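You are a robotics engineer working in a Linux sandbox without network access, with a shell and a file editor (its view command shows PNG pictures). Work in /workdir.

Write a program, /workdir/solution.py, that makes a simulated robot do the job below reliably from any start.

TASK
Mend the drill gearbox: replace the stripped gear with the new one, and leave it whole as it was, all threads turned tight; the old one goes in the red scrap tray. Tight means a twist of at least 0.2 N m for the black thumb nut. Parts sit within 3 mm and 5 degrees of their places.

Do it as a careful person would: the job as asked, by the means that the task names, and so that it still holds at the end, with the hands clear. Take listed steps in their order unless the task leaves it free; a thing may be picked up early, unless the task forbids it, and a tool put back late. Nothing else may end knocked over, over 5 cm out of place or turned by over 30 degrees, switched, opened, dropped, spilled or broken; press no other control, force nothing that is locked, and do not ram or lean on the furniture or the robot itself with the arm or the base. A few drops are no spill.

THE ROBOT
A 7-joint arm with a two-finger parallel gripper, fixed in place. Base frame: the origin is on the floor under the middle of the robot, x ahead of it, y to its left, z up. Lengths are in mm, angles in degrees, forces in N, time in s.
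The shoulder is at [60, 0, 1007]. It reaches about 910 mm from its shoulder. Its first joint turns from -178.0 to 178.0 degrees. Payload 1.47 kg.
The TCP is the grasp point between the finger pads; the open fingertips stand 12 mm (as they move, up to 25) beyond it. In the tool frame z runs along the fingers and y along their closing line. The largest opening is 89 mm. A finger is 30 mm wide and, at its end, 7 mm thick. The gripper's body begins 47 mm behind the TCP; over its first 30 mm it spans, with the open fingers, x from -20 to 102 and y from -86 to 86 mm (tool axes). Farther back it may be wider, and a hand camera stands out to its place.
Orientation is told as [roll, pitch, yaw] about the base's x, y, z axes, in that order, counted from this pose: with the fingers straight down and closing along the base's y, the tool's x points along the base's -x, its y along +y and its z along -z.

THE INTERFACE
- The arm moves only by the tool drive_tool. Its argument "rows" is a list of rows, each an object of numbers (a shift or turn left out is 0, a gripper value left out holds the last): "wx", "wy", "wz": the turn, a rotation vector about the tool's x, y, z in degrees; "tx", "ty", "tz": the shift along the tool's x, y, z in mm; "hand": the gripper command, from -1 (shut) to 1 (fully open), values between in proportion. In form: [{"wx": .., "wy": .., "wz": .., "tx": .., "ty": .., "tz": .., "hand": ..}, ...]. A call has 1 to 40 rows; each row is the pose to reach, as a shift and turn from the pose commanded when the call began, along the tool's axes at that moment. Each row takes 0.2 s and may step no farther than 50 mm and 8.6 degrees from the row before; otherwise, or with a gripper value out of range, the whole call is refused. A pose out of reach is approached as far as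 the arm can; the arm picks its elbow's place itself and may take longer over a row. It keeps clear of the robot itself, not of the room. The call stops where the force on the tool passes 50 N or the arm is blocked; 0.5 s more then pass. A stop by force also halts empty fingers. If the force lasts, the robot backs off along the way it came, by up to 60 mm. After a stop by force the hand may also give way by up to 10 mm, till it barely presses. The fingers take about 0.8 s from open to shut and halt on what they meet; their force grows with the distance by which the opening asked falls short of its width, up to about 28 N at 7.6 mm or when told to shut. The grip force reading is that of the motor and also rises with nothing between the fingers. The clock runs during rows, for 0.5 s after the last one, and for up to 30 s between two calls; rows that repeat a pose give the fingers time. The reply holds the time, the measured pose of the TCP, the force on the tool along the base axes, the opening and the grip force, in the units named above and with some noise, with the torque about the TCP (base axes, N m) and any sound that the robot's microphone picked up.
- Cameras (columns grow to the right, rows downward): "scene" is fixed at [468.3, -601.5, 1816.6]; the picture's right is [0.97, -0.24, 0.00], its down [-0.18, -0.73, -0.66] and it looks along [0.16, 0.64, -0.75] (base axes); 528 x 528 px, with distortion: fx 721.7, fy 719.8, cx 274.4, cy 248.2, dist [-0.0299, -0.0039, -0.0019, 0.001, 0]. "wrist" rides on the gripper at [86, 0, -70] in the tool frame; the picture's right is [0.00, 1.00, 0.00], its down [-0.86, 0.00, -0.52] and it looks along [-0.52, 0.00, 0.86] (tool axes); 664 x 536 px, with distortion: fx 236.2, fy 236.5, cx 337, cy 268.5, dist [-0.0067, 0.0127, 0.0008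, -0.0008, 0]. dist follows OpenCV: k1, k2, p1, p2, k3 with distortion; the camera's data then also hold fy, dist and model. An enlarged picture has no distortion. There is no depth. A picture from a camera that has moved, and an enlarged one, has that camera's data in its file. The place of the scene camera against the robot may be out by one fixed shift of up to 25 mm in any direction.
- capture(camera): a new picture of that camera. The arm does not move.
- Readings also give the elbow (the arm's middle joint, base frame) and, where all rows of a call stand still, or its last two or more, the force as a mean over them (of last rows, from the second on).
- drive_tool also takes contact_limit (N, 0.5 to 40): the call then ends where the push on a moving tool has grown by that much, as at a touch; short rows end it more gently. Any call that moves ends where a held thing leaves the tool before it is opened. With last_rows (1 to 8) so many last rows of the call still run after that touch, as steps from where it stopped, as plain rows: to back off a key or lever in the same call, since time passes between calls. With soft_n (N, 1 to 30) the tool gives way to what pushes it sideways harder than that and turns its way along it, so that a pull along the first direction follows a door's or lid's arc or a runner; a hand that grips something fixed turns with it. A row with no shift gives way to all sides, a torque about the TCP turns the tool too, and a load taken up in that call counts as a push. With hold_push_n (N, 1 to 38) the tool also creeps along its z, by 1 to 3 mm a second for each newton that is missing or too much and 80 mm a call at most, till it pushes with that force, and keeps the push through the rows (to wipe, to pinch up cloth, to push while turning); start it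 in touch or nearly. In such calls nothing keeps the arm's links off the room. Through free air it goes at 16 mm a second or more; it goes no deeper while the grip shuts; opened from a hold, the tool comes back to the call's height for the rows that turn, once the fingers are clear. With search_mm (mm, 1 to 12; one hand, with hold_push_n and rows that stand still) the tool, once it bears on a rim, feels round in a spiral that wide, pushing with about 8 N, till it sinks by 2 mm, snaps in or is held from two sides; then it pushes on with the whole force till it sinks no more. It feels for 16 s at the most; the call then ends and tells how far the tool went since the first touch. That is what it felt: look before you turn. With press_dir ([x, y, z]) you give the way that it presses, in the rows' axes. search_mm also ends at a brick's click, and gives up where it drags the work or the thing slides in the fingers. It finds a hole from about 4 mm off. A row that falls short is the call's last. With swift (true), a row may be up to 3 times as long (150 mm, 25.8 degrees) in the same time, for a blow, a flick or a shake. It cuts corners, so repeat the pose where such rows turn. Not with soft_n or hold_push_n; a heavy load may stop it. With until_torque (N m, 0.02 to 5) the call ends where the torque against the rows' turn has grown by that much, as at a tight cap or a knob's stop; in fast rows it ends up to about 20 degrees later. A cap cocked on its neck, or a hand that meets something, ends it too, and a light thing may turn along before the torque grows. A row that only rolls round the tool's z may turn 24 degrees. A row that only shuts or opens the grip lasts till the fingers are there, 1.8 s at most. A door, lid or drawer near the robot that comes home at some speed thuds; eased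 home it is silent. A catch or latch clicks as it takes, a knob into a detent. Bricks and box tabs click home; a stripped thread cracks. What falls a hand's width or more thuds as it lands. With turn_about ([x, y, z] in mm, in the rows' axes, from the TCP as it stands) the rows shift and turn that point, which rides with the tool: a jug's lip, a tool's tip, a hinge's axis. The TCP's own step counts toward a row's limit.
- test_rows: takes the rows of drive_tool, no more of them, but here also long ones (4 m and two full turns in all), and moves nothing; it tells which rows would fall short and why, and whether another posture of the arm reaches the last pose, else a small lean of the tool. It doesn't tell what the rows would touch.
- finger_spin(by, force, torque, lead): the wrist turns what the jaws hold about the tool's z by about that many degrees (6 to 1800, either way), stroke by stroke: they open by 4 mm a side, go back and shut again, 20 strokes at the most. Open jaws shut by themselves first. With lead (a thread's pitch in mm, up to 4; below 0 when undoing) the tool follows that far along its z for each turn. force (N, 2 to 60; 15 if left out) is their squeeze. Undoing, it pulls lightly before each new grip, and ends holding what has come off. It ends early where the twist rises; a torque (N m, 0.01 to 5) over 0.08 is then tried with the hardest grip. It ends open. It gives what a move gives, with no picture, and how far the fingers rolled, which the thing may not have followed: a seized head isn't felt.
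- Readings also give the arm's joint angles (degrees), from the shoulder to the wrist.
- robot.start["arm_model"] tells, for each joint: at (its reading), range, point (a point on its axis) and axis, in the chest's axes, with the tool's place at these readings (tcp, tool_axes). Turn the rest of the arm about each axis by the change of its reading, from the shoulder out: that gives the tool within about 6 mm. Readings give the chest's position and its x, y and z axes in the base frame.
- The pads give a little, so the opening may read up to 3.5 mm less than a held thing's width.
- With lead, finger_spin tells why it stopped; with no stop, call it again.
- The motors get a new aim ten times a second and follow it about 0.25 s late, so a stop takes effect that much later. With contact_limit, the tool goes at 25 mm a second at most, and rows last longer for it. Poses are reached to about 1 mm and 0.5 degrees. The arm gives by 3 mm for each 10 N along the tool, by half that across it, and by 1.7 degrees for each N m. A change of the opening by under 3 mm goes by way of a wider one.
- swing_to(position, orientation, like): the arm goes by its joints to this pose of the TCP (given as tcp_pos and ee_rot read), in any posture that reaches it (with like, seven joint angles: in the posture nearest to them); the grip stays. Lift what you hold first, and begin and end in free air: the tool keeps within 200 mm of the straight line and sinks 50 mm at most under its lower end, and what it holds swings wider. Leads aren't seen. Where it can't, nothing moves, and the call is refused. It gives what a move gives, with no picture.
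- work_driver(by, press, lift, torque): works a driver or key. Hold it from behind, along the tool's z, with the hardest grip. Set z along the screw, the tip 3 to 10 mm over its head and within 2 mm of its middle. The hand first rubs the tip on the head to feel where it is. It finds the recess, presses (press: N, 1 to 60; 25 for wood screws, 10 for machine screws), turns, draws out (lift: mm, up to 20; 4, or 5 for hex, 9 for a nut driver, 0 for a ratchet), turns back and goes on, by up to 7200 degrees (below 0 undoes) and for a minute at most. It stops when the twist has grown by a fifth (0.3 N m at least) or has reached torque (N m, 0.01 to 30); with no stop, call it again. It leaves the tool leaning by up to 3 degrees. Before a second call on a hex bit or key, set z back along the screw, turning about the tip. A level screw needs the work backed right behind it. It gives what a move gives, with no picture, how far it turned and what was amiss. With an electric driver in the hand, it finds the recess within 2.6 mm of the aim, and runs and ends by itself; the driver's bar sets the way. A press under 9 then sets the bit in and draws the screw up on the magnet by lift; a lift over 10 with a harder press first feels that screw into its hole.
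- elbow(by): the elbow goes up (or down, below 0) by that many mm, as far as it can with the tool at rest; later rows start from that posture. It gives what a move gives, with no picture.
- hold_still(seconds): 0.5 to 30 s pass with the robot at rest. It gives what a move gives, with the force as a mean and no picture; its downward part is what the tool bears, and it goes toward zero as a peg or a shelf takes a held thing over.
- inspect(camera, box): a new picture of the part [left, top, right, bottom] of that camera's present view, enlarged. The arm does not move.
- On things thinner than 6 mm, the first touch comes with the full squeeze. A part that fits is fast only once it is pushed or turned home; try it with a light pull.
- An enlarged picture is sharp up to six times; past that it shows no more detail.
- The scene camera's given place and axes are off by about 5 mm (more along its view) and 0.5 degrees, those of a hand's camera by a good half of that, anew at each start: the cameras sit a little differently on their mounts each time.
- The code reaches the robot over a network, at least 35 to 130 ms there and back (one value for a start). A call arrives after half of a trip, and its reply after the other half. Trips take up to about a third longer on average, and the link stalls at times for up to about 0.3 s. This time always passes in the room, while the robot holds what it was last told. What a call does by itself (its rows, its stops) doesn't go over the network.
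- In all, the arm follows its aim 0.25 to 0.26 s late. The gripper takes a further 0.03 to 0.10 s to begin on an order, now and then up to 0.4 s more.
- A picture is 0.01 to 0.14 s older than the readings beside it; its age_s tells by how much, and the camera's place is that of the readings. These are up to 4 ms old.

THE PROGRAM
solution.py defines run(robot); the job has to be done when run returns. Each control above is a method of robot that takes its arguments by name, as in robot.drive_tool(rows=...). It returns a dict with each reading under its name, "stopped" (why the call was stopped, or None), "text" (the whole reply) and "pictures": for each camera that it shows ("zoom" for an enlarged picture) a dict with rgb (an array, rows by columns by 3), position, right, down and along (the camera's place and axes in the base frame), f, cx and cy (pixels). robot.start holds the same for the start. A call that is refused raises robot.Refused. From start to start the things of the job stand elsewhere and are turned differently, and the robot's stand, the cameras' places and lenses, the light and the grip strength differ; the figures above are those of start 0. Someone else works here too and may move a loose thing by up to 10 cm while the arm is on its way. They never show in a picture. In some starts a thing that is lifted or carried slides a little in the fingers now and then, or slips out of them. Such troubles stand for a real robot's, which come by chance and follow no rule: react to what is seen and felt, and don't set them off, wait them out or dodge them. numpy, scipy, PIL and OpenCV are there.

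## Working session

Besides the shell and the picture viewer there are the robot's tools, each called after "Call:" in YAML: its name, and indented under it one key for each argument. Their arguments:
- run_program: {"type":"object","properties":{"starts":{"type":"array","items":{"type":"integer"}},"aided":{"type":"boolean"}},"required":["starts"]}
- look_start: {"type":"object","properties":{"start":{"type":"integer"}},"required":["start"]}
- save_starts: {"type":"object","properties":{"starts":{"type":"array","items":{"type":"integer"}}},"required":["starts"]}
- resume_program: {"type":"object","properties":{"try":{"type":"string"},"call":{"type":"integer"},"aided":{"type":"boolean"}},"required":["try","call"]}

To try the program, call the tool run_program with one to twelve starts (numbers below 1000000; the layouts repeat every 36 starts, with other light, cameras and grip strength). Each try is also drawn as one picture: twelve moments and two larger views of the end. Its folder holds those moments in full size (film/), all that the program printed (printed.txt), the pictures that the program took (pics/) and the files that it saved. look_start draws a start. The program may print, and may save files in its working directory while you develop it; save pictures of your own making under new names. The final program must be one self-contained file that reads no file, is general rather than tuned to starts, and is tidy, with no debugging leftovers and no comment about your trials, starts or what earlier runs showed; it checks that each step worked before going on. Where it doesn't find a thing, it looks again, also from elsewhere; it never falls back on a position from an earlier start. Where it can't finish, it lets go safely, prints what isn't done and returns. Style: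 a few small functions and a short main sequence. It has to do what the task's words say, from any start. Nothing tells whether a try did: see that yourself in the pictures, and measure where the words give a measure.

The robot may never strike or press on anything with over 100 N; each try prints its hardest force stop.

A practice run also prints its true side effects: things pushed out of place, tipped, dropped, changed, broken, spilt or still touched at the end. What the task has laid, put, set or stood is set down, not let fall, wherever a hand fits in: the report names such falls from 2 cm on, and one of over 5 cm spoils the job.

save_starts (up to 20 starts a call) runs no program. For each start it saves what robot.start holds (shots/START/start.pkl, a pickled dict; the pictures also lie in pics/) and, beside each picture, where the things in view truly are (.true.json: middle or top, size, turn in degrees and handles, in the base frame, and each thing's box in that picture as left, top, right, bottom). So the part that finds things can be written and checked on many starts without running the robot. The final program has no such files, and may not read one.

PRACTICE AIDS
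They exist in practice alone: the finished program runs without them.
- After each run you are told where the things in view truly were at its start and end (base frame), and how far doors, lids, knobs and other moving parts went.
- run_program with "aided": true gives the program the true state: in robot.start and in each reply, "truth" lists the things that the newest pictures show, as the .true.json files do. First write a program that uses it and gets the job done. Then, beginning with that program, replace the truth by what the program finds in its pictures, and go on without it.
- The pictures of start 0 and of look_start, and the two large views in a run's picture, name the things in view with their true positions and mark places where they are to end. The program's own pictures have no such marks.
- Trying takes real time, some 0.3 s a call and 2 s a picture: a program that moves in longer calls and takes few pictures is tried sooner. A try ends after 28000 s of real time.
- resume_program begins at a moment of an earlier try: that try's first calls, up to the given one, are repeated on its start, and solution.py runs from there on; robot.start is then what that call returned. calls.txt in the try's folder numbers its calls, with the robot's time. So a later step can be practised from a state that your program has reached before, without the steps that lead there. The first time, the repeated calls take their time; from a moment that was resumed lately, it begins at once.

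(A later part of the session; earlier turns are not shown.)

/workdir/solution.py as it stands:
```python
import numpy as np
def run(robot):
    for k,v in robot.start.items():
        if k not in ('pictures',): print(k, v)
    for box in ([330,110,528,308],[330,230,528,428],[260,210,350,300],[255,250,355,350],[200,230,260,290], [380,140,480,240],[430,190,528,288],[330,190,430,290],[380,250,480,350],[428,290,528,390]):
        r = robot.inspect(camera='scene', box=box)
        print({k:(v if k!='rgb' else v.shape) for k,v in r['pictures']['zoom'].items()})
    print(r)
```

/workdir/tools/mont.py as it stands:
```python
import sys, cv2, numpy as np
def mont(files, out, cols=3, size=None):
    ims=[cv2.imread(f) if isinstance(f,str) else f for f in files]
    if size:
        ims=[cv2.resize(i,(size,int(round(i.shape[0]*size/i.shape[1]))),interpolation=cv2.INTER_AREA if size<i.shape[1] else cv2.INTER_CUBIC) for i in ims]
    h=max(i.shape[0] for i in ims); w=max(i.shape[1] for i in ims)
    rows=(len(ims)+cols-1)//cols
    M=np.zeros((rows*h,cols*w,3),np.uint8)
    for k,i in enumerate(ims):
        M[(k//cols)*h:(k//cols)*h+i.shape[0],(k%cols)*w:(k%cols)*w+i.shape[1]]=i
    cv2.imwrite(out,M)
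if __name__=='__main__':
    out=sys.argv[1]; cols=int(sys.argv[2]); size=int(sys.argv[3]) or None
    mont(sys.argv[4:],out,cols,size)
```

View /workdir/view/a.png

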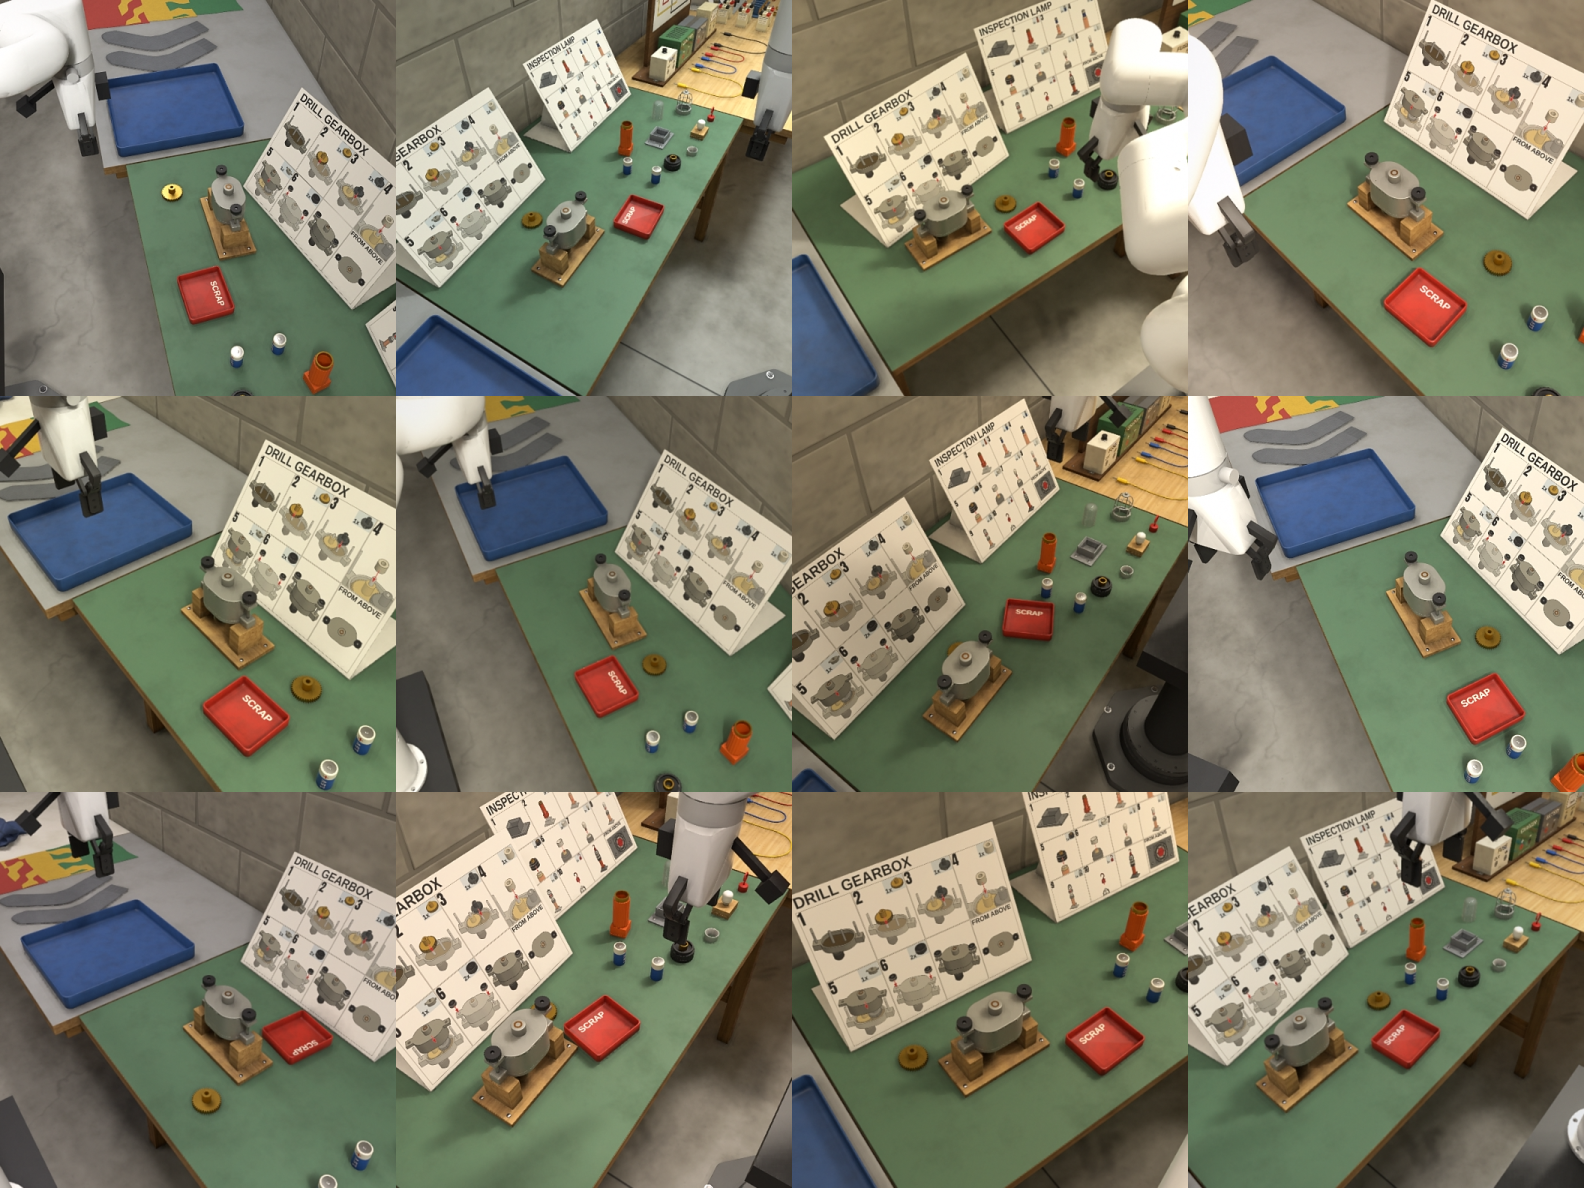

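View /workdir/view/b.png

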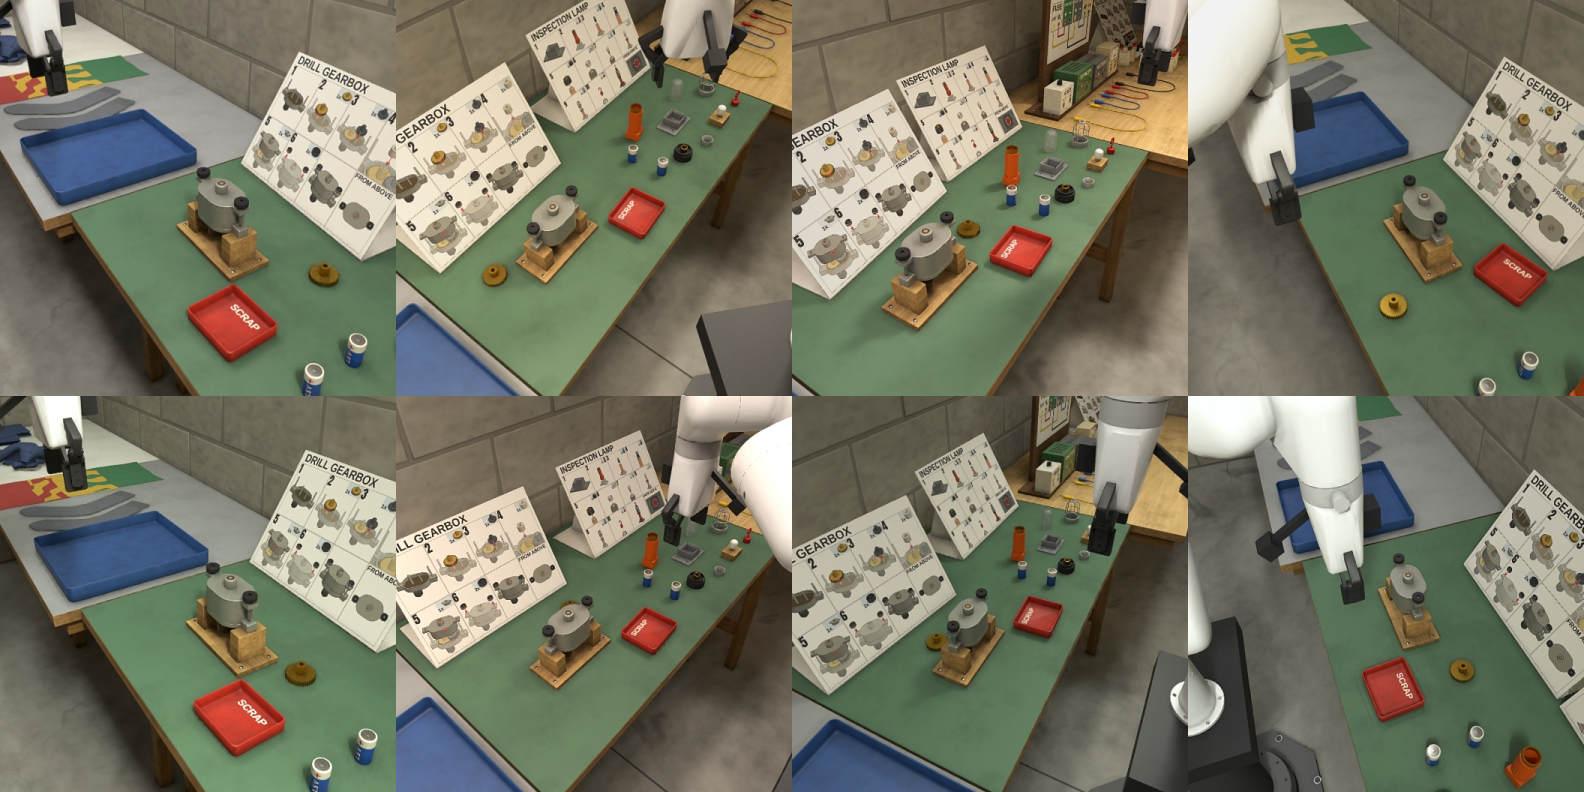

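```bash
cd /workdir; python3 tools/mont.py view/a.png 4 400 $(for i in 0 1 2 3 4 5 6 7 8 9 10 11 12 13 14 15 16 17 18 19; do echo shots/$i/pics/000_wrist.png; done)
```

```text
(no output)
```

View /workdir/view/a.png

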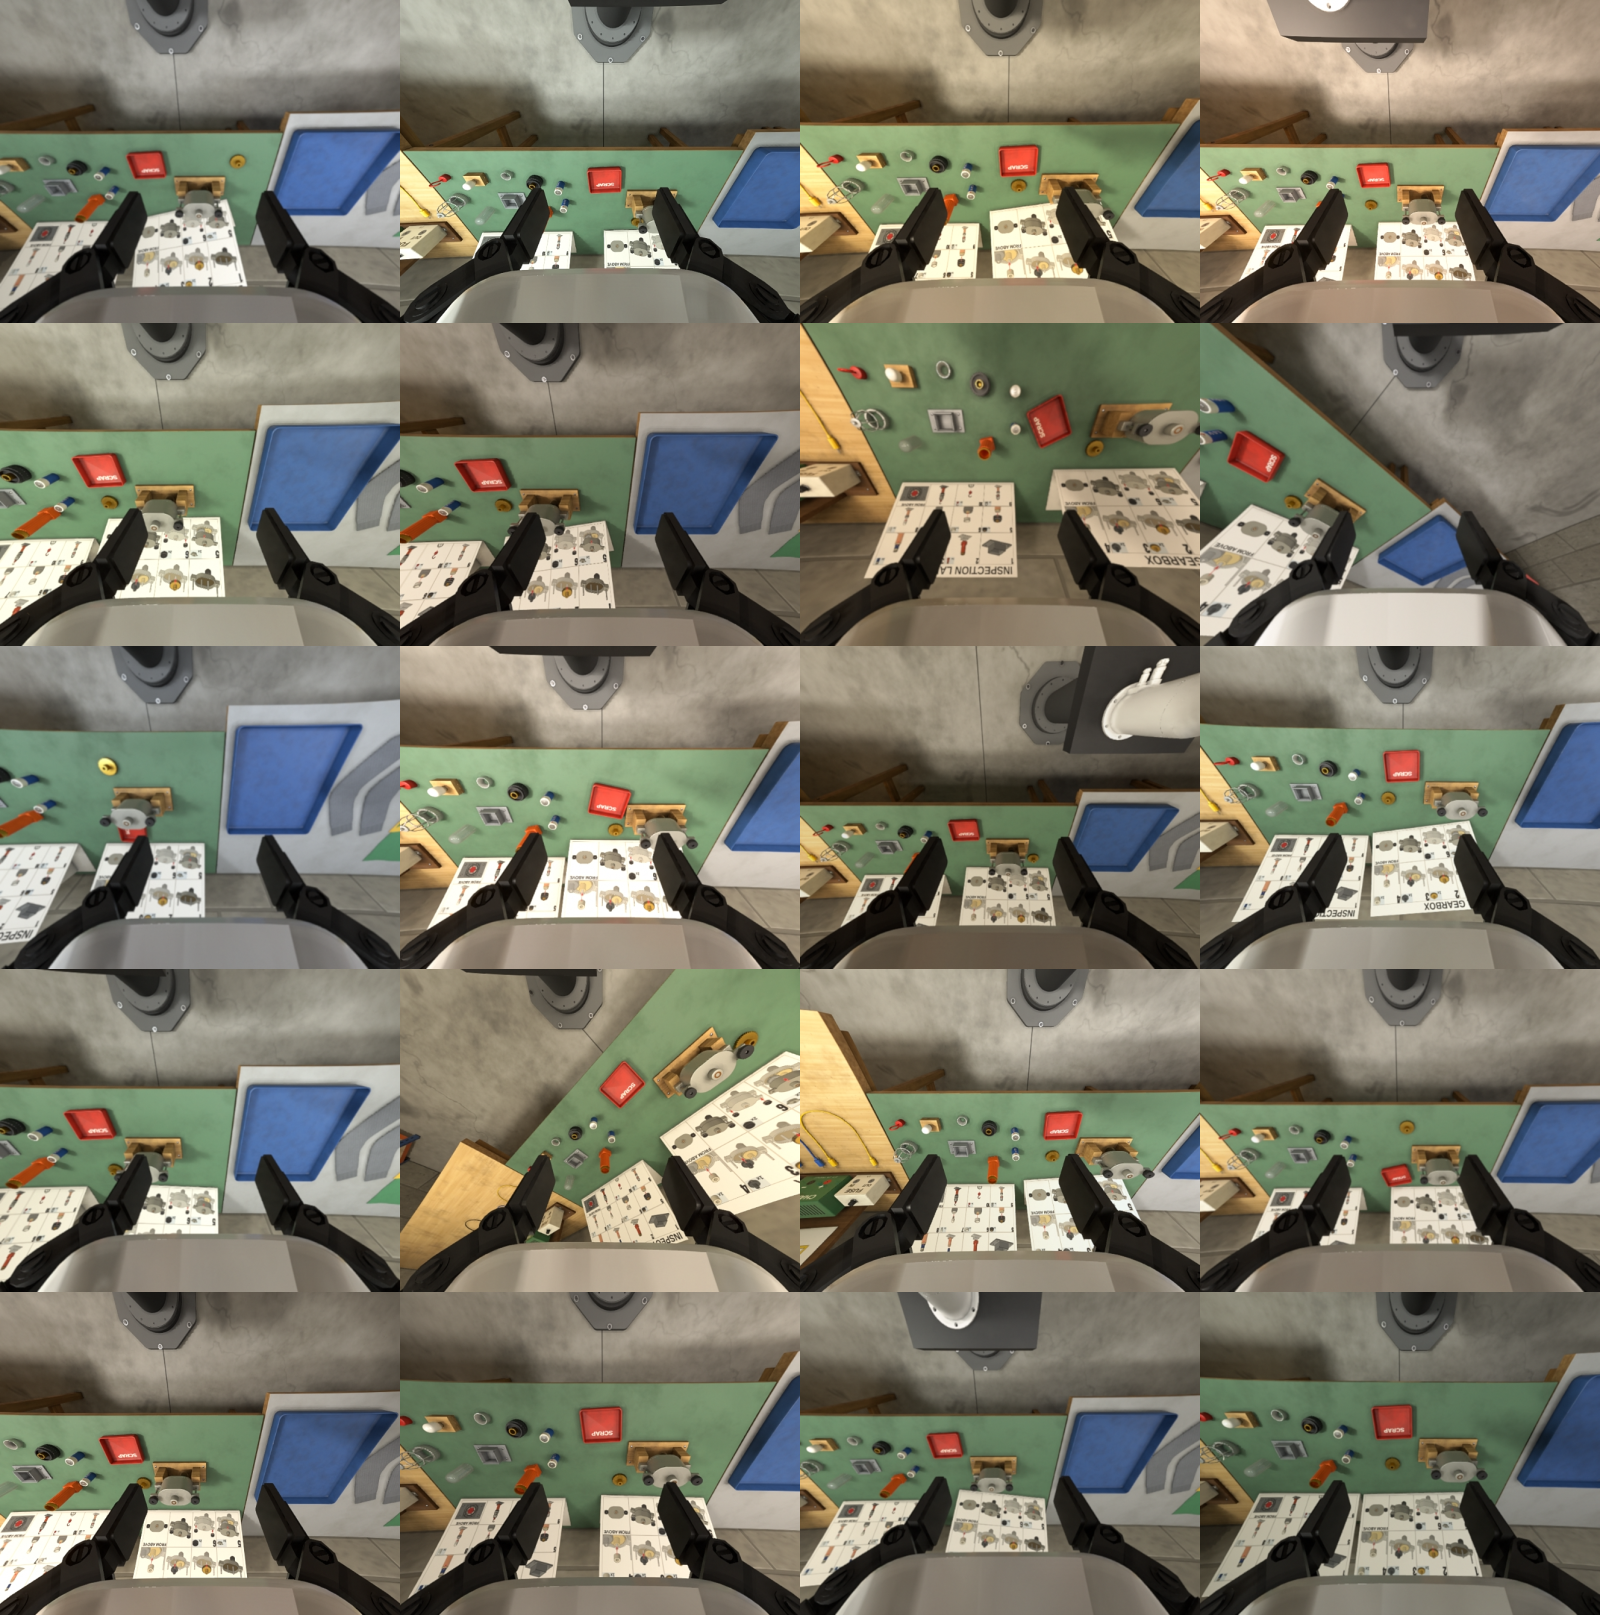

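```bash
cd /workdir; mkdir -p dev; cat > dev/base.py <<'EOF'
import numpy as np, cv2, pickle
from scipy.spatial.transform import Rotation as Rot
np.set_printoptions(precision=2, suppress=True, linewidth=200)
DOWN = np.diag([-1.0, 1.0, -1.0])
def rot_of(rpy):
    return Rot.from_euler('xyz', rpy, degrees=True).as_matrix() @ DOWN
def hand_of(width):
    return float(np.clip(2 * width / 89.0 - 1, -1, 1))
class Arm:
    def __init__(s, robot):
        s.robot = robot; s.take(robot.start); s.sync()
    def take(s, r):
        if 'tcp_pos' in r:
            s.r = r; s.pos = np.array(r['tcp_pos'], float); s.rot = rot_of(r['ee_rot'])
        return r
    def sync(s):
        s.cp, s.cr = s.pos.copy(), s.rot.copy()
    def log(s, tag=''):
        r = s.r
        print(tag, 't', r['clock'], 'p', r['tcp_pos'], 'r', r['ee_rot'], 'F', r['ft_force'], 'T', r['wrist_torque'], 'w', r['width'], 'g', r['grasp_force'], 'q', r['joint angles'], 'stop', r['stopped'])
        known = ('clock', 'tcp_pos', 'ee_rot', 'ft_force', 'wrist_torque', 'width', 'grasp_force', 'joint angles', 'elbow', 'chest')
        for l in r['text'].split('\n'):
            if not l.startswith(known): print('     |', l)
    def move(s, pos=None, rpy=None, step=40.0, turn=8.0, width=None, settle=0, **kw):
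        pos = s.cp if pos is None else np.array(pos, float)
        R = s.cr if rpy is None else rot_of(rpy)
        d = s.cr.T @ (pos - s.cp); w = Rot.from_matrix(s.cr.T @ R).as_rotvec(degrees=True)
        n = int(max(1, np.ceil(np.linalg.norm(d) / step), np.ceil(np.linalg.norm(w) / turn)))
        rows = []
        for k in list(range(1, n + 1)) + [n] * settle:
            row = dict(zip(('tx', 'ty', 'tz', 'wx', 'wy', 'wz'), map(float, np.r_[d, w] * k / n)))
            if width is not None: row['hand'] = hand_of(width)
            rows.append(row)
        r = s.take(s.robot.drive_tool(rows=rows, **kw))
        if r['stopped'] or kw: s.sync()
        else: s.cp, s.cr = pos, R
        return r
    def call(s, name, **kw):
        r = s.take(getattr(s.robot, name)(**kw)); s.sync(); return r
def project(pic, P):
    d = np.array(P, float) - pic['position']
    x, y, z = d @ pic['right'], d @ pic['down'], d @ pic['along']
    return np.stack([pic['cx'] + pic['f'] * x / z, pic['cy'] + pic.get('fy', pic['f']) * y / z], -1)
def truth(r, name):
    return [t for t in r['truth'] if t['name'] == name]
EOF
cat > dev/e1.py <<'EOF'
def run(robot):
    a = Arm(robot)
    c = np.array(truth(robot.start, 'gearbox cover')[0]['centre'])
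    r = a.move([c[0], c[1], 1000], [0, 0, 0]); a.log('above')
    print(r.keys(), r['pictures'].keys())
    r = a.move([c[0], c[1], 930], [0, 0, 0]); a.log('above')
    r = robot.capture(camera='wrist'); print(r.keys(), r['text'])
    robot.inspect(camera='wrist', box=[232, 150, 442, 320])
    for w in (60, 40, 26, 16, 8, 0):
        a.move(width=w, settle=3); a.log(f'w{w}')
        r = robot.capture(camera='wrist')
    a.move(width=40)
    a.move([c[0], c[1]-61, 930]); a.log('nut')
    a.move([c[0], c[1]-61, 894], step=10, contact_limit=5); a.log('nut')
    robot.capture(camera='wrist')
    robot.inspect(camera='scene', box=[270, 220, 360, 310])
    a.call('finger_spin', by=-720, lead=-1.0); a.log('spin')
    robot.inspect(camera='scene', box=[270, 220, 360, 310])
    robot.capture(camera='wrist')
EOF
cat dev/base.py dev/e1.py > solution.py
```

```text
(no output)
```

Call:
run_program:
  starts: [0]
  aided: true

```text
start 0: the program ran to its end; ended at 90 s after 24 calls; force stops 0; side effects: none; picture: runs/003_start0/film.png
truly, at the start (base frame, mm): new gear middle [606.0, 314.0, 754.0], turned -102.0 degrees; gearbox cover middle [715.0, 180.0, 858.0], turned -90.0 degrees; black thumb nut middle [715.0, 241.0, 875.0], turned -90.0 degrees; black thumb nut middle [715.0, 119.0, 875.0], turned -90.0 degrees; scrap top [615.0, 0.0, 744.0], turned -87.0 degrees; red scrap tray middle [615.0, 0.0, 752.0], turned -87.0 degrees
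truly, at the end (base frame, mm): new gear middle [606.0, 314.0, 754.0], turned -102.0 degrees; gearbox cover middle [715.0, 180.0, 858.0], turned -90.0 degrees; black thumb nut middle [715.0, 241.0, 875.0], turned -90.0 degrees; black thumb nut middle [715.0, 119.0, 877.0], turned -89.0 degrees; scrap top [615.0, 0.0, 744.0], turned -87.0 degrees; red scrap tray middle [615.0, 0.0, 752.0], turned -87.0 degrees; gearbox leaflet middle [943.0, 119.0, 873.0], turned -73.0 degrees; dry cell middle [730.0, -155.0, 765.0], turned -90.0 degrees; dry cell middle [640.0, -160.0, 765.0], turned -65.0 degrees; lamp handle middle [780.0, -240.0, 794.0], turned -78.0 degrees; lamp head middle [625.0, -250.0, 758.0], turned 90.0 degrees
 q [30.9, 50.9, -31.9, 52.8, 24.5, 81.8, -174.4] stop None
     | joints allow a turn about the tool's z of: [360.0, 0.0]
dict_keys(['stopped', 'text', 'taken', 'truth', 'pictures']) taken
w60 t 5.7 p [713.2, 181.1, 931.6] r [0.0, 0.0, 0.0] F [0.2, 0.2, 0.1] T [-0.01, 0.0, -0.01] w 60.1 g 0.0 q [30.9, 50.8, -32.0, 52.9, 24.5, 81.7, -174.4] stop None
     | mean force: [-0.15, -0.03, -0.03]
     | joints allow a turn about the tool's z of: [360.0, 0.0]
w40 t 7.5 p [713.2, 181.1, 931.6] r [0.0, 0.0, 0.0] F [0.3, 0.4, -0.5] T [0.02, 0.01, 0.04] w 40.1 g 0.0 q [30.9, 50.8, -32.0, 52.9, 24.5, 81.7, -174.4] stop None
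     | mean force: [-0.02, 0.02, -0.01]
     | joints allow a turn about the tool's z of: [360.0, 0.0]
w26 t 9.4 p [713.2, 181.1, 931.6] r [0.0, 0.0, 0.0] F [0.1, 0.9, 0.1] T [0.03, -0.04, 0.04] w 25.9 g 0.1 q [30.9, 50.8, -32.0, 52.9, 24.5, 81.7, -174.4] stop None
     | mean force: [-0.03, -0.1, 0.06]
     | joints allow a turn about the tool's z of: [360.0, 0.0]
w16 t 11.1 p [713.2, 181.1, 931.6] r [0.0, 0.0, 0.0] F [-0.1, -0.8, 0.5] T [-0.04, 0.01, 0.04] w 16.2 g 0.0 q [30.9, 50.8, -32.0, 52.9, 24.5, 81.7, -174.4] stop None
     | mean force: [0.18, -0.02, 0.07]
     | joints allow a turn about the tool's z of: [360.0, 0.0]
w8 t 12.8 p [713.2, 181.1, 931.6] r [0.0, 0.0, 0.0] F [-1.3, -0.4, -0.1] T [-0.02, -0.02, 0.0] w 8.0 g 0.1 q [30.9, 50.8, -32.0, 52.9, 24.5, 81.7, -174.4] stop None
     | mean force: [0.05, -0.18, -0.06]
     | joints allow a turn about the tool's z of: [360.0, 0.0]
w0 t 14.5 p [713.2, 181.1, 931.6] r [0.0, 0.0, 0.0] F [-0.2, -0.1, -0.6] T [0.04, -0.01, 0.01] w 0.1 g 22.8 q [30.9, 50.8, -32.0, 52.9, 24.5, 81.7, -174.4] stop None
     | mean force: [0.05, 0.06, 0.09]
     | joints allow a turn about the tool's z of: [360.0, 0.0]
nut t 16.9 p [713.1, 120.3, 930.7] r [0.0, 0.0, 0.1] F [0.3, -0.5, 0.3] T [0.01, 0.03, 0.0] w 39.9 g 0.1 q [20.5, 43.7, -17.4, 61.5, 12.3, 76.4, -175.3] stop None
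     | joints allow a turn about the tool's z of: [360.0, 0.0]
nut t 18.9 p [713.8, 119.7, 893.0] r [0.0, 0.0, 0.0] F [-0.3, 0.2, -1.5] T [-0.01, -0.01, 0.02] w 39.9 g 0.1 q [20.5, 44.8, -16.7, 65.8, 12.4, 71.1, -175.7] stop None
     | joints allow a turn about the tool's z of: [360.0, 0.0]
spin t 90.3 p [715.1, 119.1, 895.0] r [-0.7, -0.1, -179.8] F [-0.5, 0.9, -0.5] T [0.03, 0.03, 0.0] w 39.1 g 0.0 q [16.8, 44.3, -11.0, 65.4, 8.8, 71.0, 5.8] stop None
     | mean force: [0.09, -0.01, -0.19]
     | fingers rolled: -720.0
     | strokes: 6
```

```bash
cd /workdir; R=runs/003_start0; head -12 $R/printed.txt; ls $R/pics | grep png; cat $R/calls.txt
```

```text
above t 2.5 p [714.2, 182.5, 998.1] r [0.0, 0.0, 0.0] F [-0.8, 0.0, -0.9] T [-0.03, 0.02, 0.01] w 88.8 g 0.1 q [22.9, 59.8, -35.4, 23.6, 30.5, 100.4, -170.7] stop None
     | joints allow a turn about the tool's z of: [350.0, 0.0]
dict_keys(['stopped', 'text', 'clock', 'tcp_pos', 'ee_rot', 'ft_force', 'wrist_torque', 'width', 'grasp_force', 'joint angles', 'elbow', "joints allow a turn about the tool's z of", 'chest position', 'chest axes', 'truth', 'pictures']) dict_keys([])
above t 3.7 p [712.9, 181.2, 931.1] r [0.0, 0.1, 0.1] F [-0.1, -0.1, 0.5] T [0.06, 0.0, -0.01] w 88.8 g 0.1 q [30.9, 50.9, -31.9, 52.8, 24.5, 81.8, -174.4] stop None
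     | joints allow a turn about the tool's z of: [360.0, 0.0]
dict_keys(['stopped', 'text', 'taken', 'truth', 'pictures']) taken
w60 t 5.7 p [713.2, 181.1, 931.6] r [0.0, 0.0, 0.0] F [0.2, 0.2, 0.1] T [-0.01, 0.0, -0.01] w 60.1 g 0.0 q [30.9, 50.8, -32.0, 52.9, 24.5, 81.7, -174.4] stop None
     | mean force: [-0.15, -0.03, -0.03]
     | joints allow a turn about the tool's z of: [360.0, 0.0]
w40 t 7.5 p [713.2, 181.1, 931.6] r [0.0, 0.0, 0.0] F [0.3, 0.4, -0.5] T [0.02, 0.01, 0.04] w 40.1 g 0.0 q [30.9, 50.8, -32.0, 52.9, 24.5, 81.7, -174.4] stop None
     | mean force: [-0.02, 0.02, -0.01]
     | joints allow a turn about the tool's z of: [360.0, 0.0]
000_scene.png
000_wrist.png
003_wrist.png
004_zoom.png
007_wrist.png
009_wrist.png
011_wrist.png
014_wrist.png
016_wrist.png
018_wrist.png
023_wrist.png
024_zoom.png
027_zoom.png
028_wrist.png
1 2.5 s drive_tool
2 3.7 s drive_tool
3 3.8 s capture
4 3.9 s inspect
5 5.7 s drive_tool
6 5.8 s capture
7 7.5 s drive_tool
8 7.6 s capture
9 9.4 s drive_tool
10 9.5 s capture
11 11.1 s drive_tool
12 11.2 s capture
13 12.8 s drive_tool
14 12.9 s capture
15 14.5 s drive_tool
16 14.6 s capture
17 15.8 s drive_tool
18 16.9 s drive_tool
19 18.9 s drive_tool
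20 19.0 s capture
21 19.1 s inspect
22 90.3 s finger_spin
23 90.4 s inspect
24 90.5 s capture
```

View /workdir/runs/003_start0/film.png

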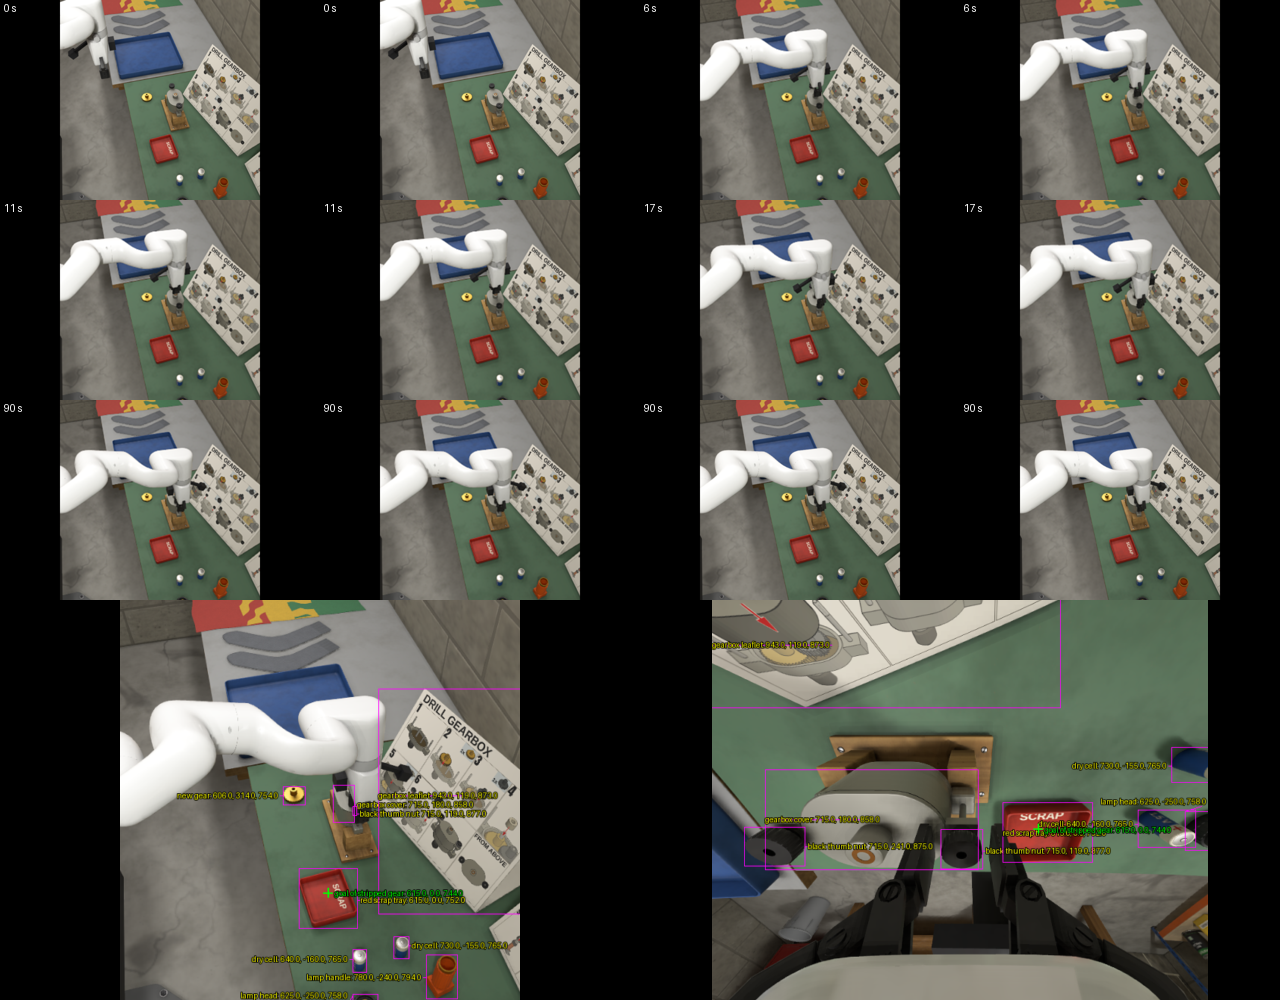

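```bash
cd /workdir; P=runs/003_start0/pics; python3 tools/mont.py view/a.png 3 0 $P/003_wrist.png $P/004_zoom.png $P/011_wrist.png $P/023_wrist.png $P/024_zoom.png $P/027_zoom.png; cat $P/004_zoom.json; cat $P/003_wrist.json
```

```text
{"position": [628.0, 180.8, 1000.6], "right": [-0.0007, 1.0, 0.0011], "down": [0.8562, 0.0001, 0.5166], "along": [0.5166, 0.0013, -0.8562], "f": 744.8, "cx": 331.4, "cy": 374.0, "age_s": 0.047}{"position": [628.0, 180.8, 1000.3], "right": [-0.0007, 1.0, 0.0009], "down": [0.8565, 0.0002, 0.5161], "along": [0.5161, 0.0011, -0.8565], "f": 236.2, "cx": 337.0, "cy": 268.5, "fy": 236.5, "dist": [-0.0067, 0.0127, 0.0008, -0.0008, 0], "model": "radial", "age_s": 0.047}
```

View /workdir/view/a.png

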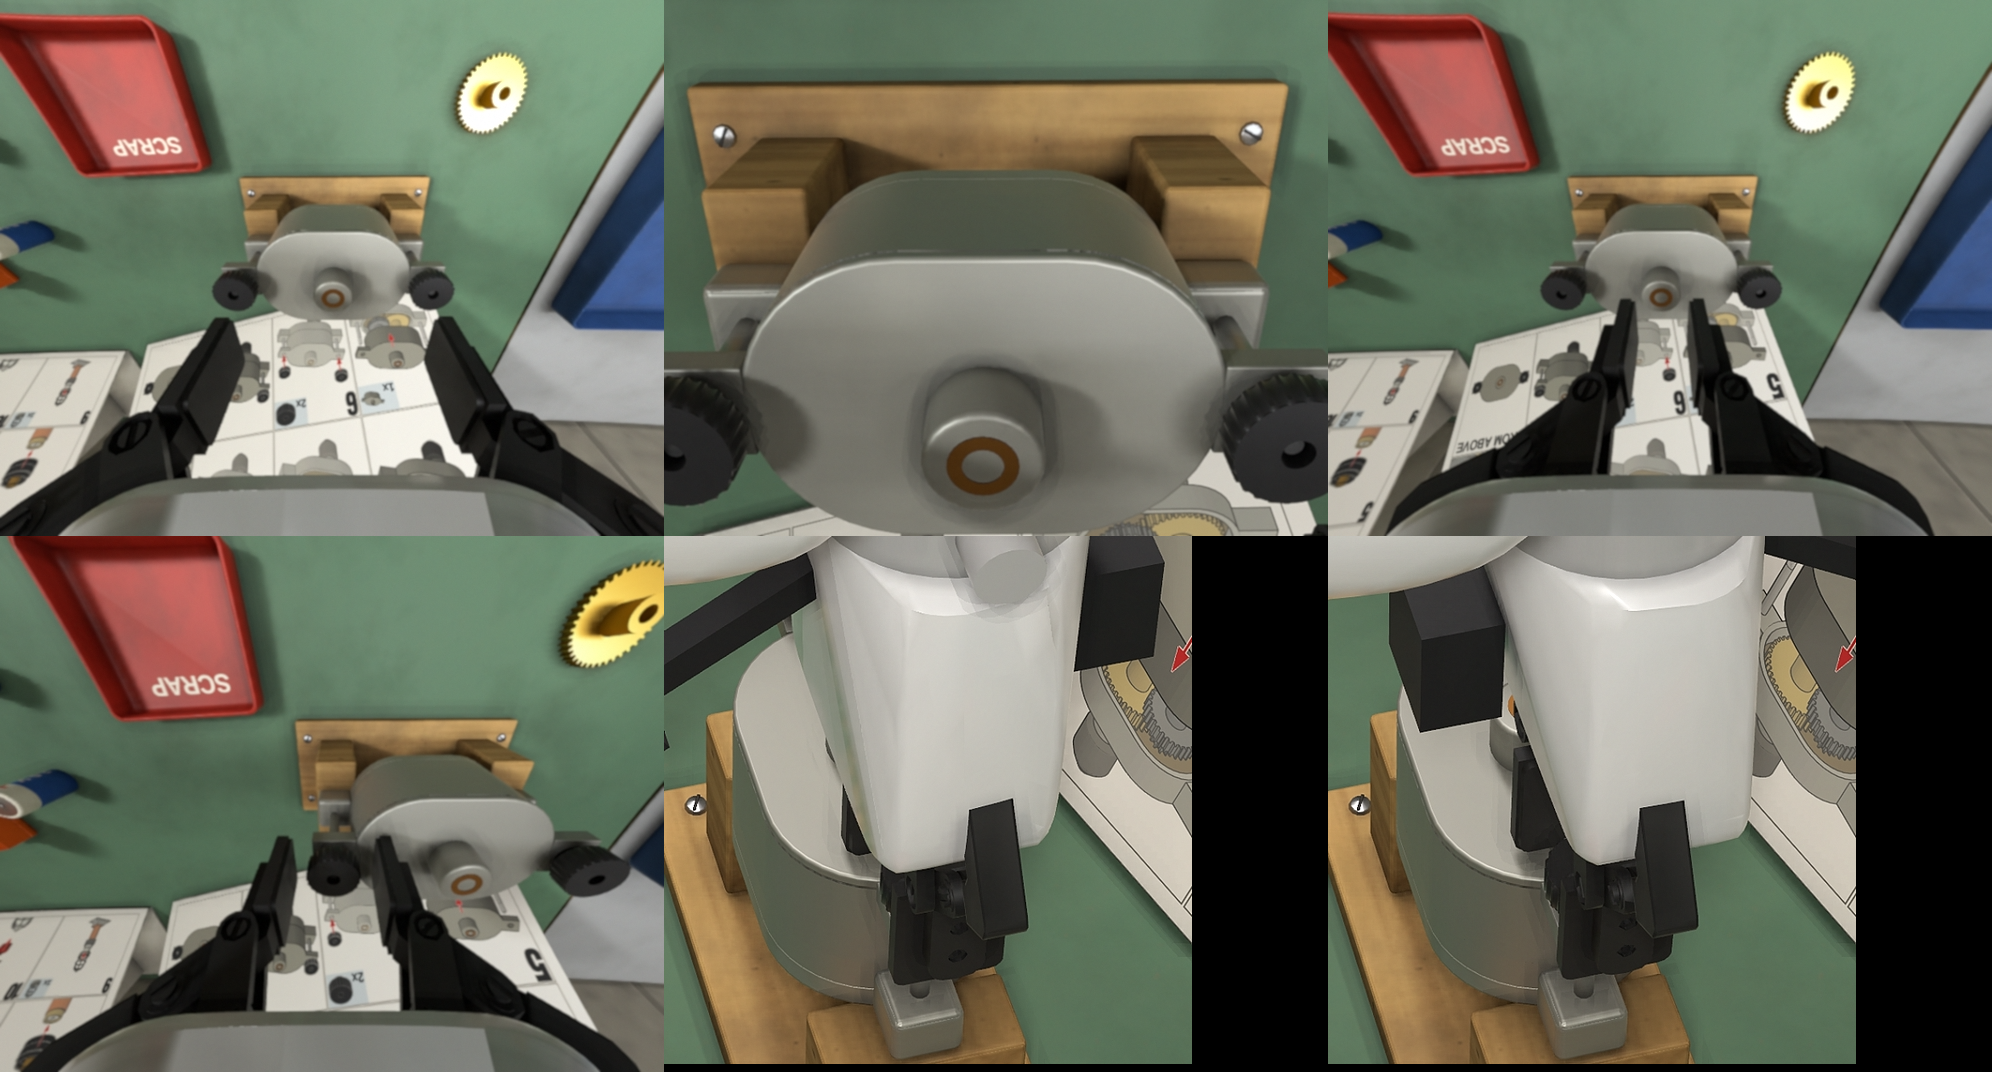

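```bash
cd /workdir; cat > dev/e2.py <<'EOF'
def run(robot):
    r = robot.hold_still(seconds=0.5)
    robot.start.update(r)
    a = Arm(robot)
    for k in range(3):
        r = a.call('finger_spin', by=-1800, lead=-1.0); a.log('spin')
        print(truth(robot.capture(camera='wrist'), 'black thumb nut'))
        if r['width'] < 30: break
    robot.inspect(camera='wrist', box=[262, 270, 412, 390])
    a.move(a.pos + [0, 0, 30]); a.log('up')
    r = robot.capture(camera='wrist'); print(r['truth'])
    robot.inspect(camera='wrist', box=[262, 270, 412, 390])
EOF
cat dev/base.py dev/e2.py > solution.py
```

```text
(no output)
```

Call:
resume_program:
  try: "003_start0"
  call: 24
  aided: true

```text
start 0: the program ran to its end; ended at 214 s after 9 calls; force stops 0; side effects: gb nut1 is still touched; picture: runs/004_start0/film.png
truly, at the start (base frame, mm): new gear middle [606.0, 314.0, 754.0], turned -102.0 degrees; gearbox cover middle [715.0, 180.0, 858.0], turned -90.0 degrees; black thumb nut middle [715.0, 241.0, 875.0], turned -90.0 degrees; black thumb nut middle [715.0, 119.0, 875.0], turned -90.0 degrees; scrap top [615.0, 0.0, 744.0], turned -87.0 degrees; red scrap tray middle [615.0, 0.0, 752.0], turned -87.0 degrees
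truly, at the end (base frame, mm): new gear middle [606.0, 314.0, 754.0], turned -102.0 degrees; gearbox cover middle [715.0, 180.0, 858.0], turned -90.0 degrees; black thumb nut middle [715.0, 241.0, 875.0], turned -90.0 degrees; black thumb nut middle [716.0, 117.0, 918.0], turned 90.0 degrees; scrap top [615.0, 0.0, 744.0], turned -87.0 degrees; red scrap tray middle [615.0, 0.0, 752.0], turned -87.0 degrees; gearbox leaflet middle [943.0, 119.0, 873.0], turned -73.0 degrees; dry cell middle [730.0, -155.0, 765.0], turned -90.0 degrees; dry cell middle [640.0, -160.0, 765.0], turned -65.0 degrees; lamp handle middle [780.0, -240.0, 794.0], turned -78.0 degrees; lamp head middle [625.0, -250.0, 758.0], turned 90.0 degrees
.0]}, {'name': 'black thumb nut', 'centre': [715.0, 119.0, 880.0], 'size': [26.0, 26.0, 15.0], 'yaw': 90.0, 'tilt': 0, 'foot_top_z': [872.0, 887.0]}]
spin t 213.2 p [714.9, 119.8, 905.3] r [-0.9, 0.4, 0.0] F [0.5, -0.1, -0.9] T [0.02, 0.03, 0.0] w 26.1 g 27.3 q [-5.6, 47.5, 28.6, 62.2, -22.1, 75.8, -159.4] stop it has come off its thread and is still held
     | fingers rolled: -720.0
     | strokes: 5
     | stopped: it has come off its thread and is still held
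[{'name': 'black thumb nut', 'centre': [715.0, 241.0, 875.0], 'size': [26.0, 26.0, 15.0], 'yaw': -90.0, 'tilt': 0, 'foot_top_z': [868.0, 883.0]}, {'name': 'black thumb nut', 'centre': [715.0, 119.0, 887.0], 'size': [26.0, 26.0, 15.0], 'yaw': 90.0, 'tilt': 1, 'foot_top_z': [879.0, 895.0]}]
up t 214.2 p [715.7, 117.3, 934.1] r [-0.9, 0.6, 0.1] F [-0.3, -0.2, -1.6] T [0.01, 0.01, 0.01] w 26.1 g 28.5 q [-4.8, 47.2, 28.7, 57.6, -21.6, 80.5, -160.4] stop None
     | joints allow a turn about the tool's z of: [360.0, -20.0]
[{'name': 'new gear', 'centre': [606.0, 314.0, 754.0], 'size': [51.0, 51.0, 28.0], 'yaw': -102.0, 'tilt': 0, 'foot_top_z': [740.0, 768.0]}, {'name': 'gearbox cover', 'centre': [715.0, 180.0, 858.0], 'size': [144.0, 70.0, 56.0], 'yaw': -90.0, 'tilt': 0, 'foot_top_z': [830.0, 886.0]}, {'name': 'black thumb nut', 'centre': [715.0, 241.0, 875.0], 'size': [26.0, 26.0, 15.0], 'yaw': -90.0, 'tilt': 0, 'foot_top_z': [868.0, 883.0]}, {'name': 'black thumb nut', 'centre': [716.0, 117.0, 917.0], 'size': [26.0, 26.0, 15.0], 'yaw': 90.0, 'tilt': 1, 'foot_top_z': [909.0, 925.0]}, {'name': 'scrap', 'top': [615.0, 0.0, 744.0], 'size': [109.0, 94.0], 'yaw': -87.0}, {'name': 'red scrap tray', 'centre': [615.0, 0.0, 752.0], 'size': [115.0, 100.0, 25.0], 'yaw': -87.0, 'tilt': 0, 'foot_top_z': [740.0, 765.0]}, {'name': 'gearbox leaflet', 'centre': [943.0, 119.0, 873.0], 'size': [420.0, 193.0, 265.0], 'yaw': -73.0, 'tilt': 0, 'foot_top_z': [740.0, 1005.0]}, {'name': 'dry cell', 'centre': [730.0, -155.0, 765.0], 'size': [26.0, 26.0, 50.0], 'yaw': -90.0, 'tilt': 0, 'foot_top_z': [740.0, 790.0]}, {'name': 'dry cell', 'centre': [640.0, -160.0, 765.0], 'size': [26.0, 26.0, 50.0], 'yaw': -65.0, 'tilt': 0, 'foot_top_z': [740.0, 790.0]}, {'name': 'lamp handle', 'centre': [780.0, -240.0,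 794.0], 'size': [38.0, 38.0, 109.0], 'yaw': -78.0, 'tilt': 0, 'foot_top_z': [740.0, 849.0]}, {'name': 'lamp head', 'centre': [625.0, -250.0, 758.0], 'size': [52.0, 52.0, 36.0], 'yaw': 90.0, 'tilt': 0, 'foot_top_z': [740.0, 776.0]}]
```

```bash
cd /workdir; ls runs; cat $(ls -d runs/* | tail -1)/printed.txt
```

```text
002_start0
003_start0
004_start0
spin t 156.0 p [714.6, 119.3, 897.5] r [-0.2, 0.5, 0.3] F [0.0, -0.2, 0.3] T [-0.02, 0.0, 0.0] w 39.0 g 0.0 q [-5.5, 47.3, 27.6, 63.4, -20.8, 74.3, -160.3] stop None
     | mean force: [-0.06, 0.08, 0.09]
     | fingers rolled: -900.0
     | strokes: 6
[{'name': 'black thumb nut', 'centre': [715.0, 241.0, 875.0], 'size': [26.0, 26.0, 15.0], 'yaw': -90.0, 'tilt': 0, 'foot_top_z': [868.0, 883.0]}, {'name': 'black thumb nut', 'centre': [715.0, 119.0, 880.0], 'size': [26.0, 26.0, 15.0], 'yaw': 90.0, 'tilt': 0, 'foot_top_z': [872.0, 887.0]}]
spin t 213.2 p [714.9, 119.8, 905.3] r [-0.9, 0.4, 0.0] F [0.5, -0.1, -0.9] T [0.02, 0.03, 0.0] w 26.1 g 27.3 q [-5.6, 47.5, 28.6, 62.2, -22.1, 75.8, -159.4] stop it has come off its thread and is still held
     | fingers rolled: -720.0
     | strokes: 5
     | stopped: it has come off its thread and is still held
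[{'name': 'black thumb nut', 'centre': [715.0, 241.0, 875.0], 'size': [26.0, 26.0, 15.0], 'yaw': -90.0, 'tilt': 0, 'foot_top_z': [868.0, 883.0]}, {'name': 'black thumb nut', 'centre': [715.0, 119.0, 887.0], 'size': [26.0, 26.0, 15.0], 'yaw': 90.0, 'tilt': 1, 'foot_top_z': [879.0, 895.0]}]
up t 214.2 p [715.7, 117.3, 934.1] r [-0.9, 0.6, 0.1] F [-0.3, -0.2, -1.6] T [0.01, 0.01, 0.01] w 26.1 g 28.5 q [-4.8, 47.2, 28.7, 57.6, -21.6, 80.5, -160.4] stop None
     | joints allow a turn about the tool's z of: [360.0, -20.0]
[{'name': 'new gear', 'centre': [606.0, 314.0, 754.0], 'size': [51.0, 51.0, 28.0], 'yaw': -102.0, 'tilt': 0, 'foot_top_z': [740.0, 768.0]}, {'name': 'gearbox cover', 'centre': [715.0, 180.0, 858.0], 'size': [144.0, 70.0, 56.0], 'yaw': -90.0, 'tilt': 0, 'foot_top_z': [830.0, 886.0]}, {'name': 'black thumb nut', 'centre': [715.0, 241.0, 875.0], 'size': [26.0, 26.0, 15.0], 'yaw': -90.0, 'tilt': 0, 'foot_top_z': [868.0, 883.0]}, {'name': 'black thumb nut', 'centre': [716.0, 117.0, 917.0], 'size': [26.0, 26.0, 15.0], 'yaw': 90.0, 'tilt': 1, 'foot_top_z': [909.0, 925.0]}, {'name': 'scrap', 'top': [615.0, 0.0, 744.0], 'size': [109.0, 94.0], 'yaw': -87.0}, {'name': 'red scrap tray', 'centre': [615.0, 0.0, 752.0], 'size': [115.0, 100.0, 25.0], 'yaw': -87.0, 'tilt': 0, 'foot_top_z': [740.0, 765.0]}, {'name': 'gearbox leaflet', 'centre': [943.0, 119.0, 873.0], 'size': [420.0, 193.0, 265.0], 'yaw': -73.0, 'tilt': 0, 'foot_top_z': [740.0, 1005.0]}, {'name': 'dry cell', 'centre': [730.0, -155.0, 765.0], 'size': [26.0, 26.0, 50.0], 'yaw': -90.0, 'tilt': 0, 'foot_top_z': [740.0, 790.0]}, {'name': 'dry cell', 'centre': [640.0, -160.0, 765.0], 'size': [26.0, 26.0, 50.0], 'yaw': -65.0, 'tilt': 0, 'foot_top_z': [740.0, 790.0]}, {'name': 'lamp handle', 'centre': [780.0, -240.0,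 794.0], 'size': [38.0, 38.0, 109.0], 'yaw': -78.0, 'tilt': 0, 'foot_top_z': [740.0, 849.0]}, {'name': 'lamp head', 'centre': [625.0, -250.0, 758.0], 'size': [52.0, 52.0, 36.0], 'yaw': 90.0, 'tilt': 0, 'foot_top_z': [740.0, 776.0]}]
```

```bash
cd /workdir; cat >> dev/base.py <<'EOF'
def begin(robot):
    robot.start.update(robot.hold_still(seconds=0.5))
    return Arm(robot)
def goto(a, pos, rpy, tol=0.3, n=4, verbose=True, **kw):
    pos = np.array(pos, float)
    for k in range(n):
        a.sync()
        a.move(pos, rpy, settle=1, **kw)
        e = a.pos - pos
        er = Rot.from_matrix(a.rot @ rot_of(rpy).T).as_rotvec(degrees=True)
        if verbose: print('   goto', k, e, er, a.r['clock'])
        if np.linalg.norm(e) < tol and np.linalg.norm(er) < 0.25: break
def zoom(robot, a, P, half=55):
    cam = dict(position=a.pos + a.rot @ [86, 0, -70], right=a.rot @ [0, 1, 0], down=a.rot @ [-0.856, 0, -0.517], along=a.rot @ [-0.517, 0, 0.856], f=236.2, cx=337, cy=268.5)
    u, v = project(cam, P)
    return robot.inspect(camera='wrist', box=[int(u - half), int(v - half * 0.807), int(u + half), int(v + half * 0.807)])
def short(r):
    return [(t['name'], t.get('centre'), t.get('size'), t['yaw'], t.get('tilt'), t.get('foot_top_z')) for t in r['truth'] if not t['name'].startswith(('dry', 'lamp', 'scrap', 'refl', 'gearbox leaf'))]
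EOF
cat > dev/e3.py <<'EOF'
def run(robot):
    a = begin(robot)
    zoom(robot, a, [715, 119, 875])
    goto(a, [600, 120, 934], [0, 0, 0])
    goto(a, [600, 120, 790], [0, 0, 0])
    a.move([600, 120, 755], step=5, contact_limit=3); a.log('down')
    print(short(zoom(robot, a, [600, 120, 750])))
    a.move(width=45, settle=2); a.log('open')
    goto(a, [600, 120, 930], [0, 0, 0])
    goto(a, [715, 241, 930], [0, 0, 180], turn=8, width=40)
    a.log('over')
    goto(a, [715, 241, 894], [0, 0, 180]); a.log('at')
    a.move(width=0, settle=1); a.log('shut')
EOF
cat dev/base.py dev/e3.py > solution.py
```

```text
(no output)
```

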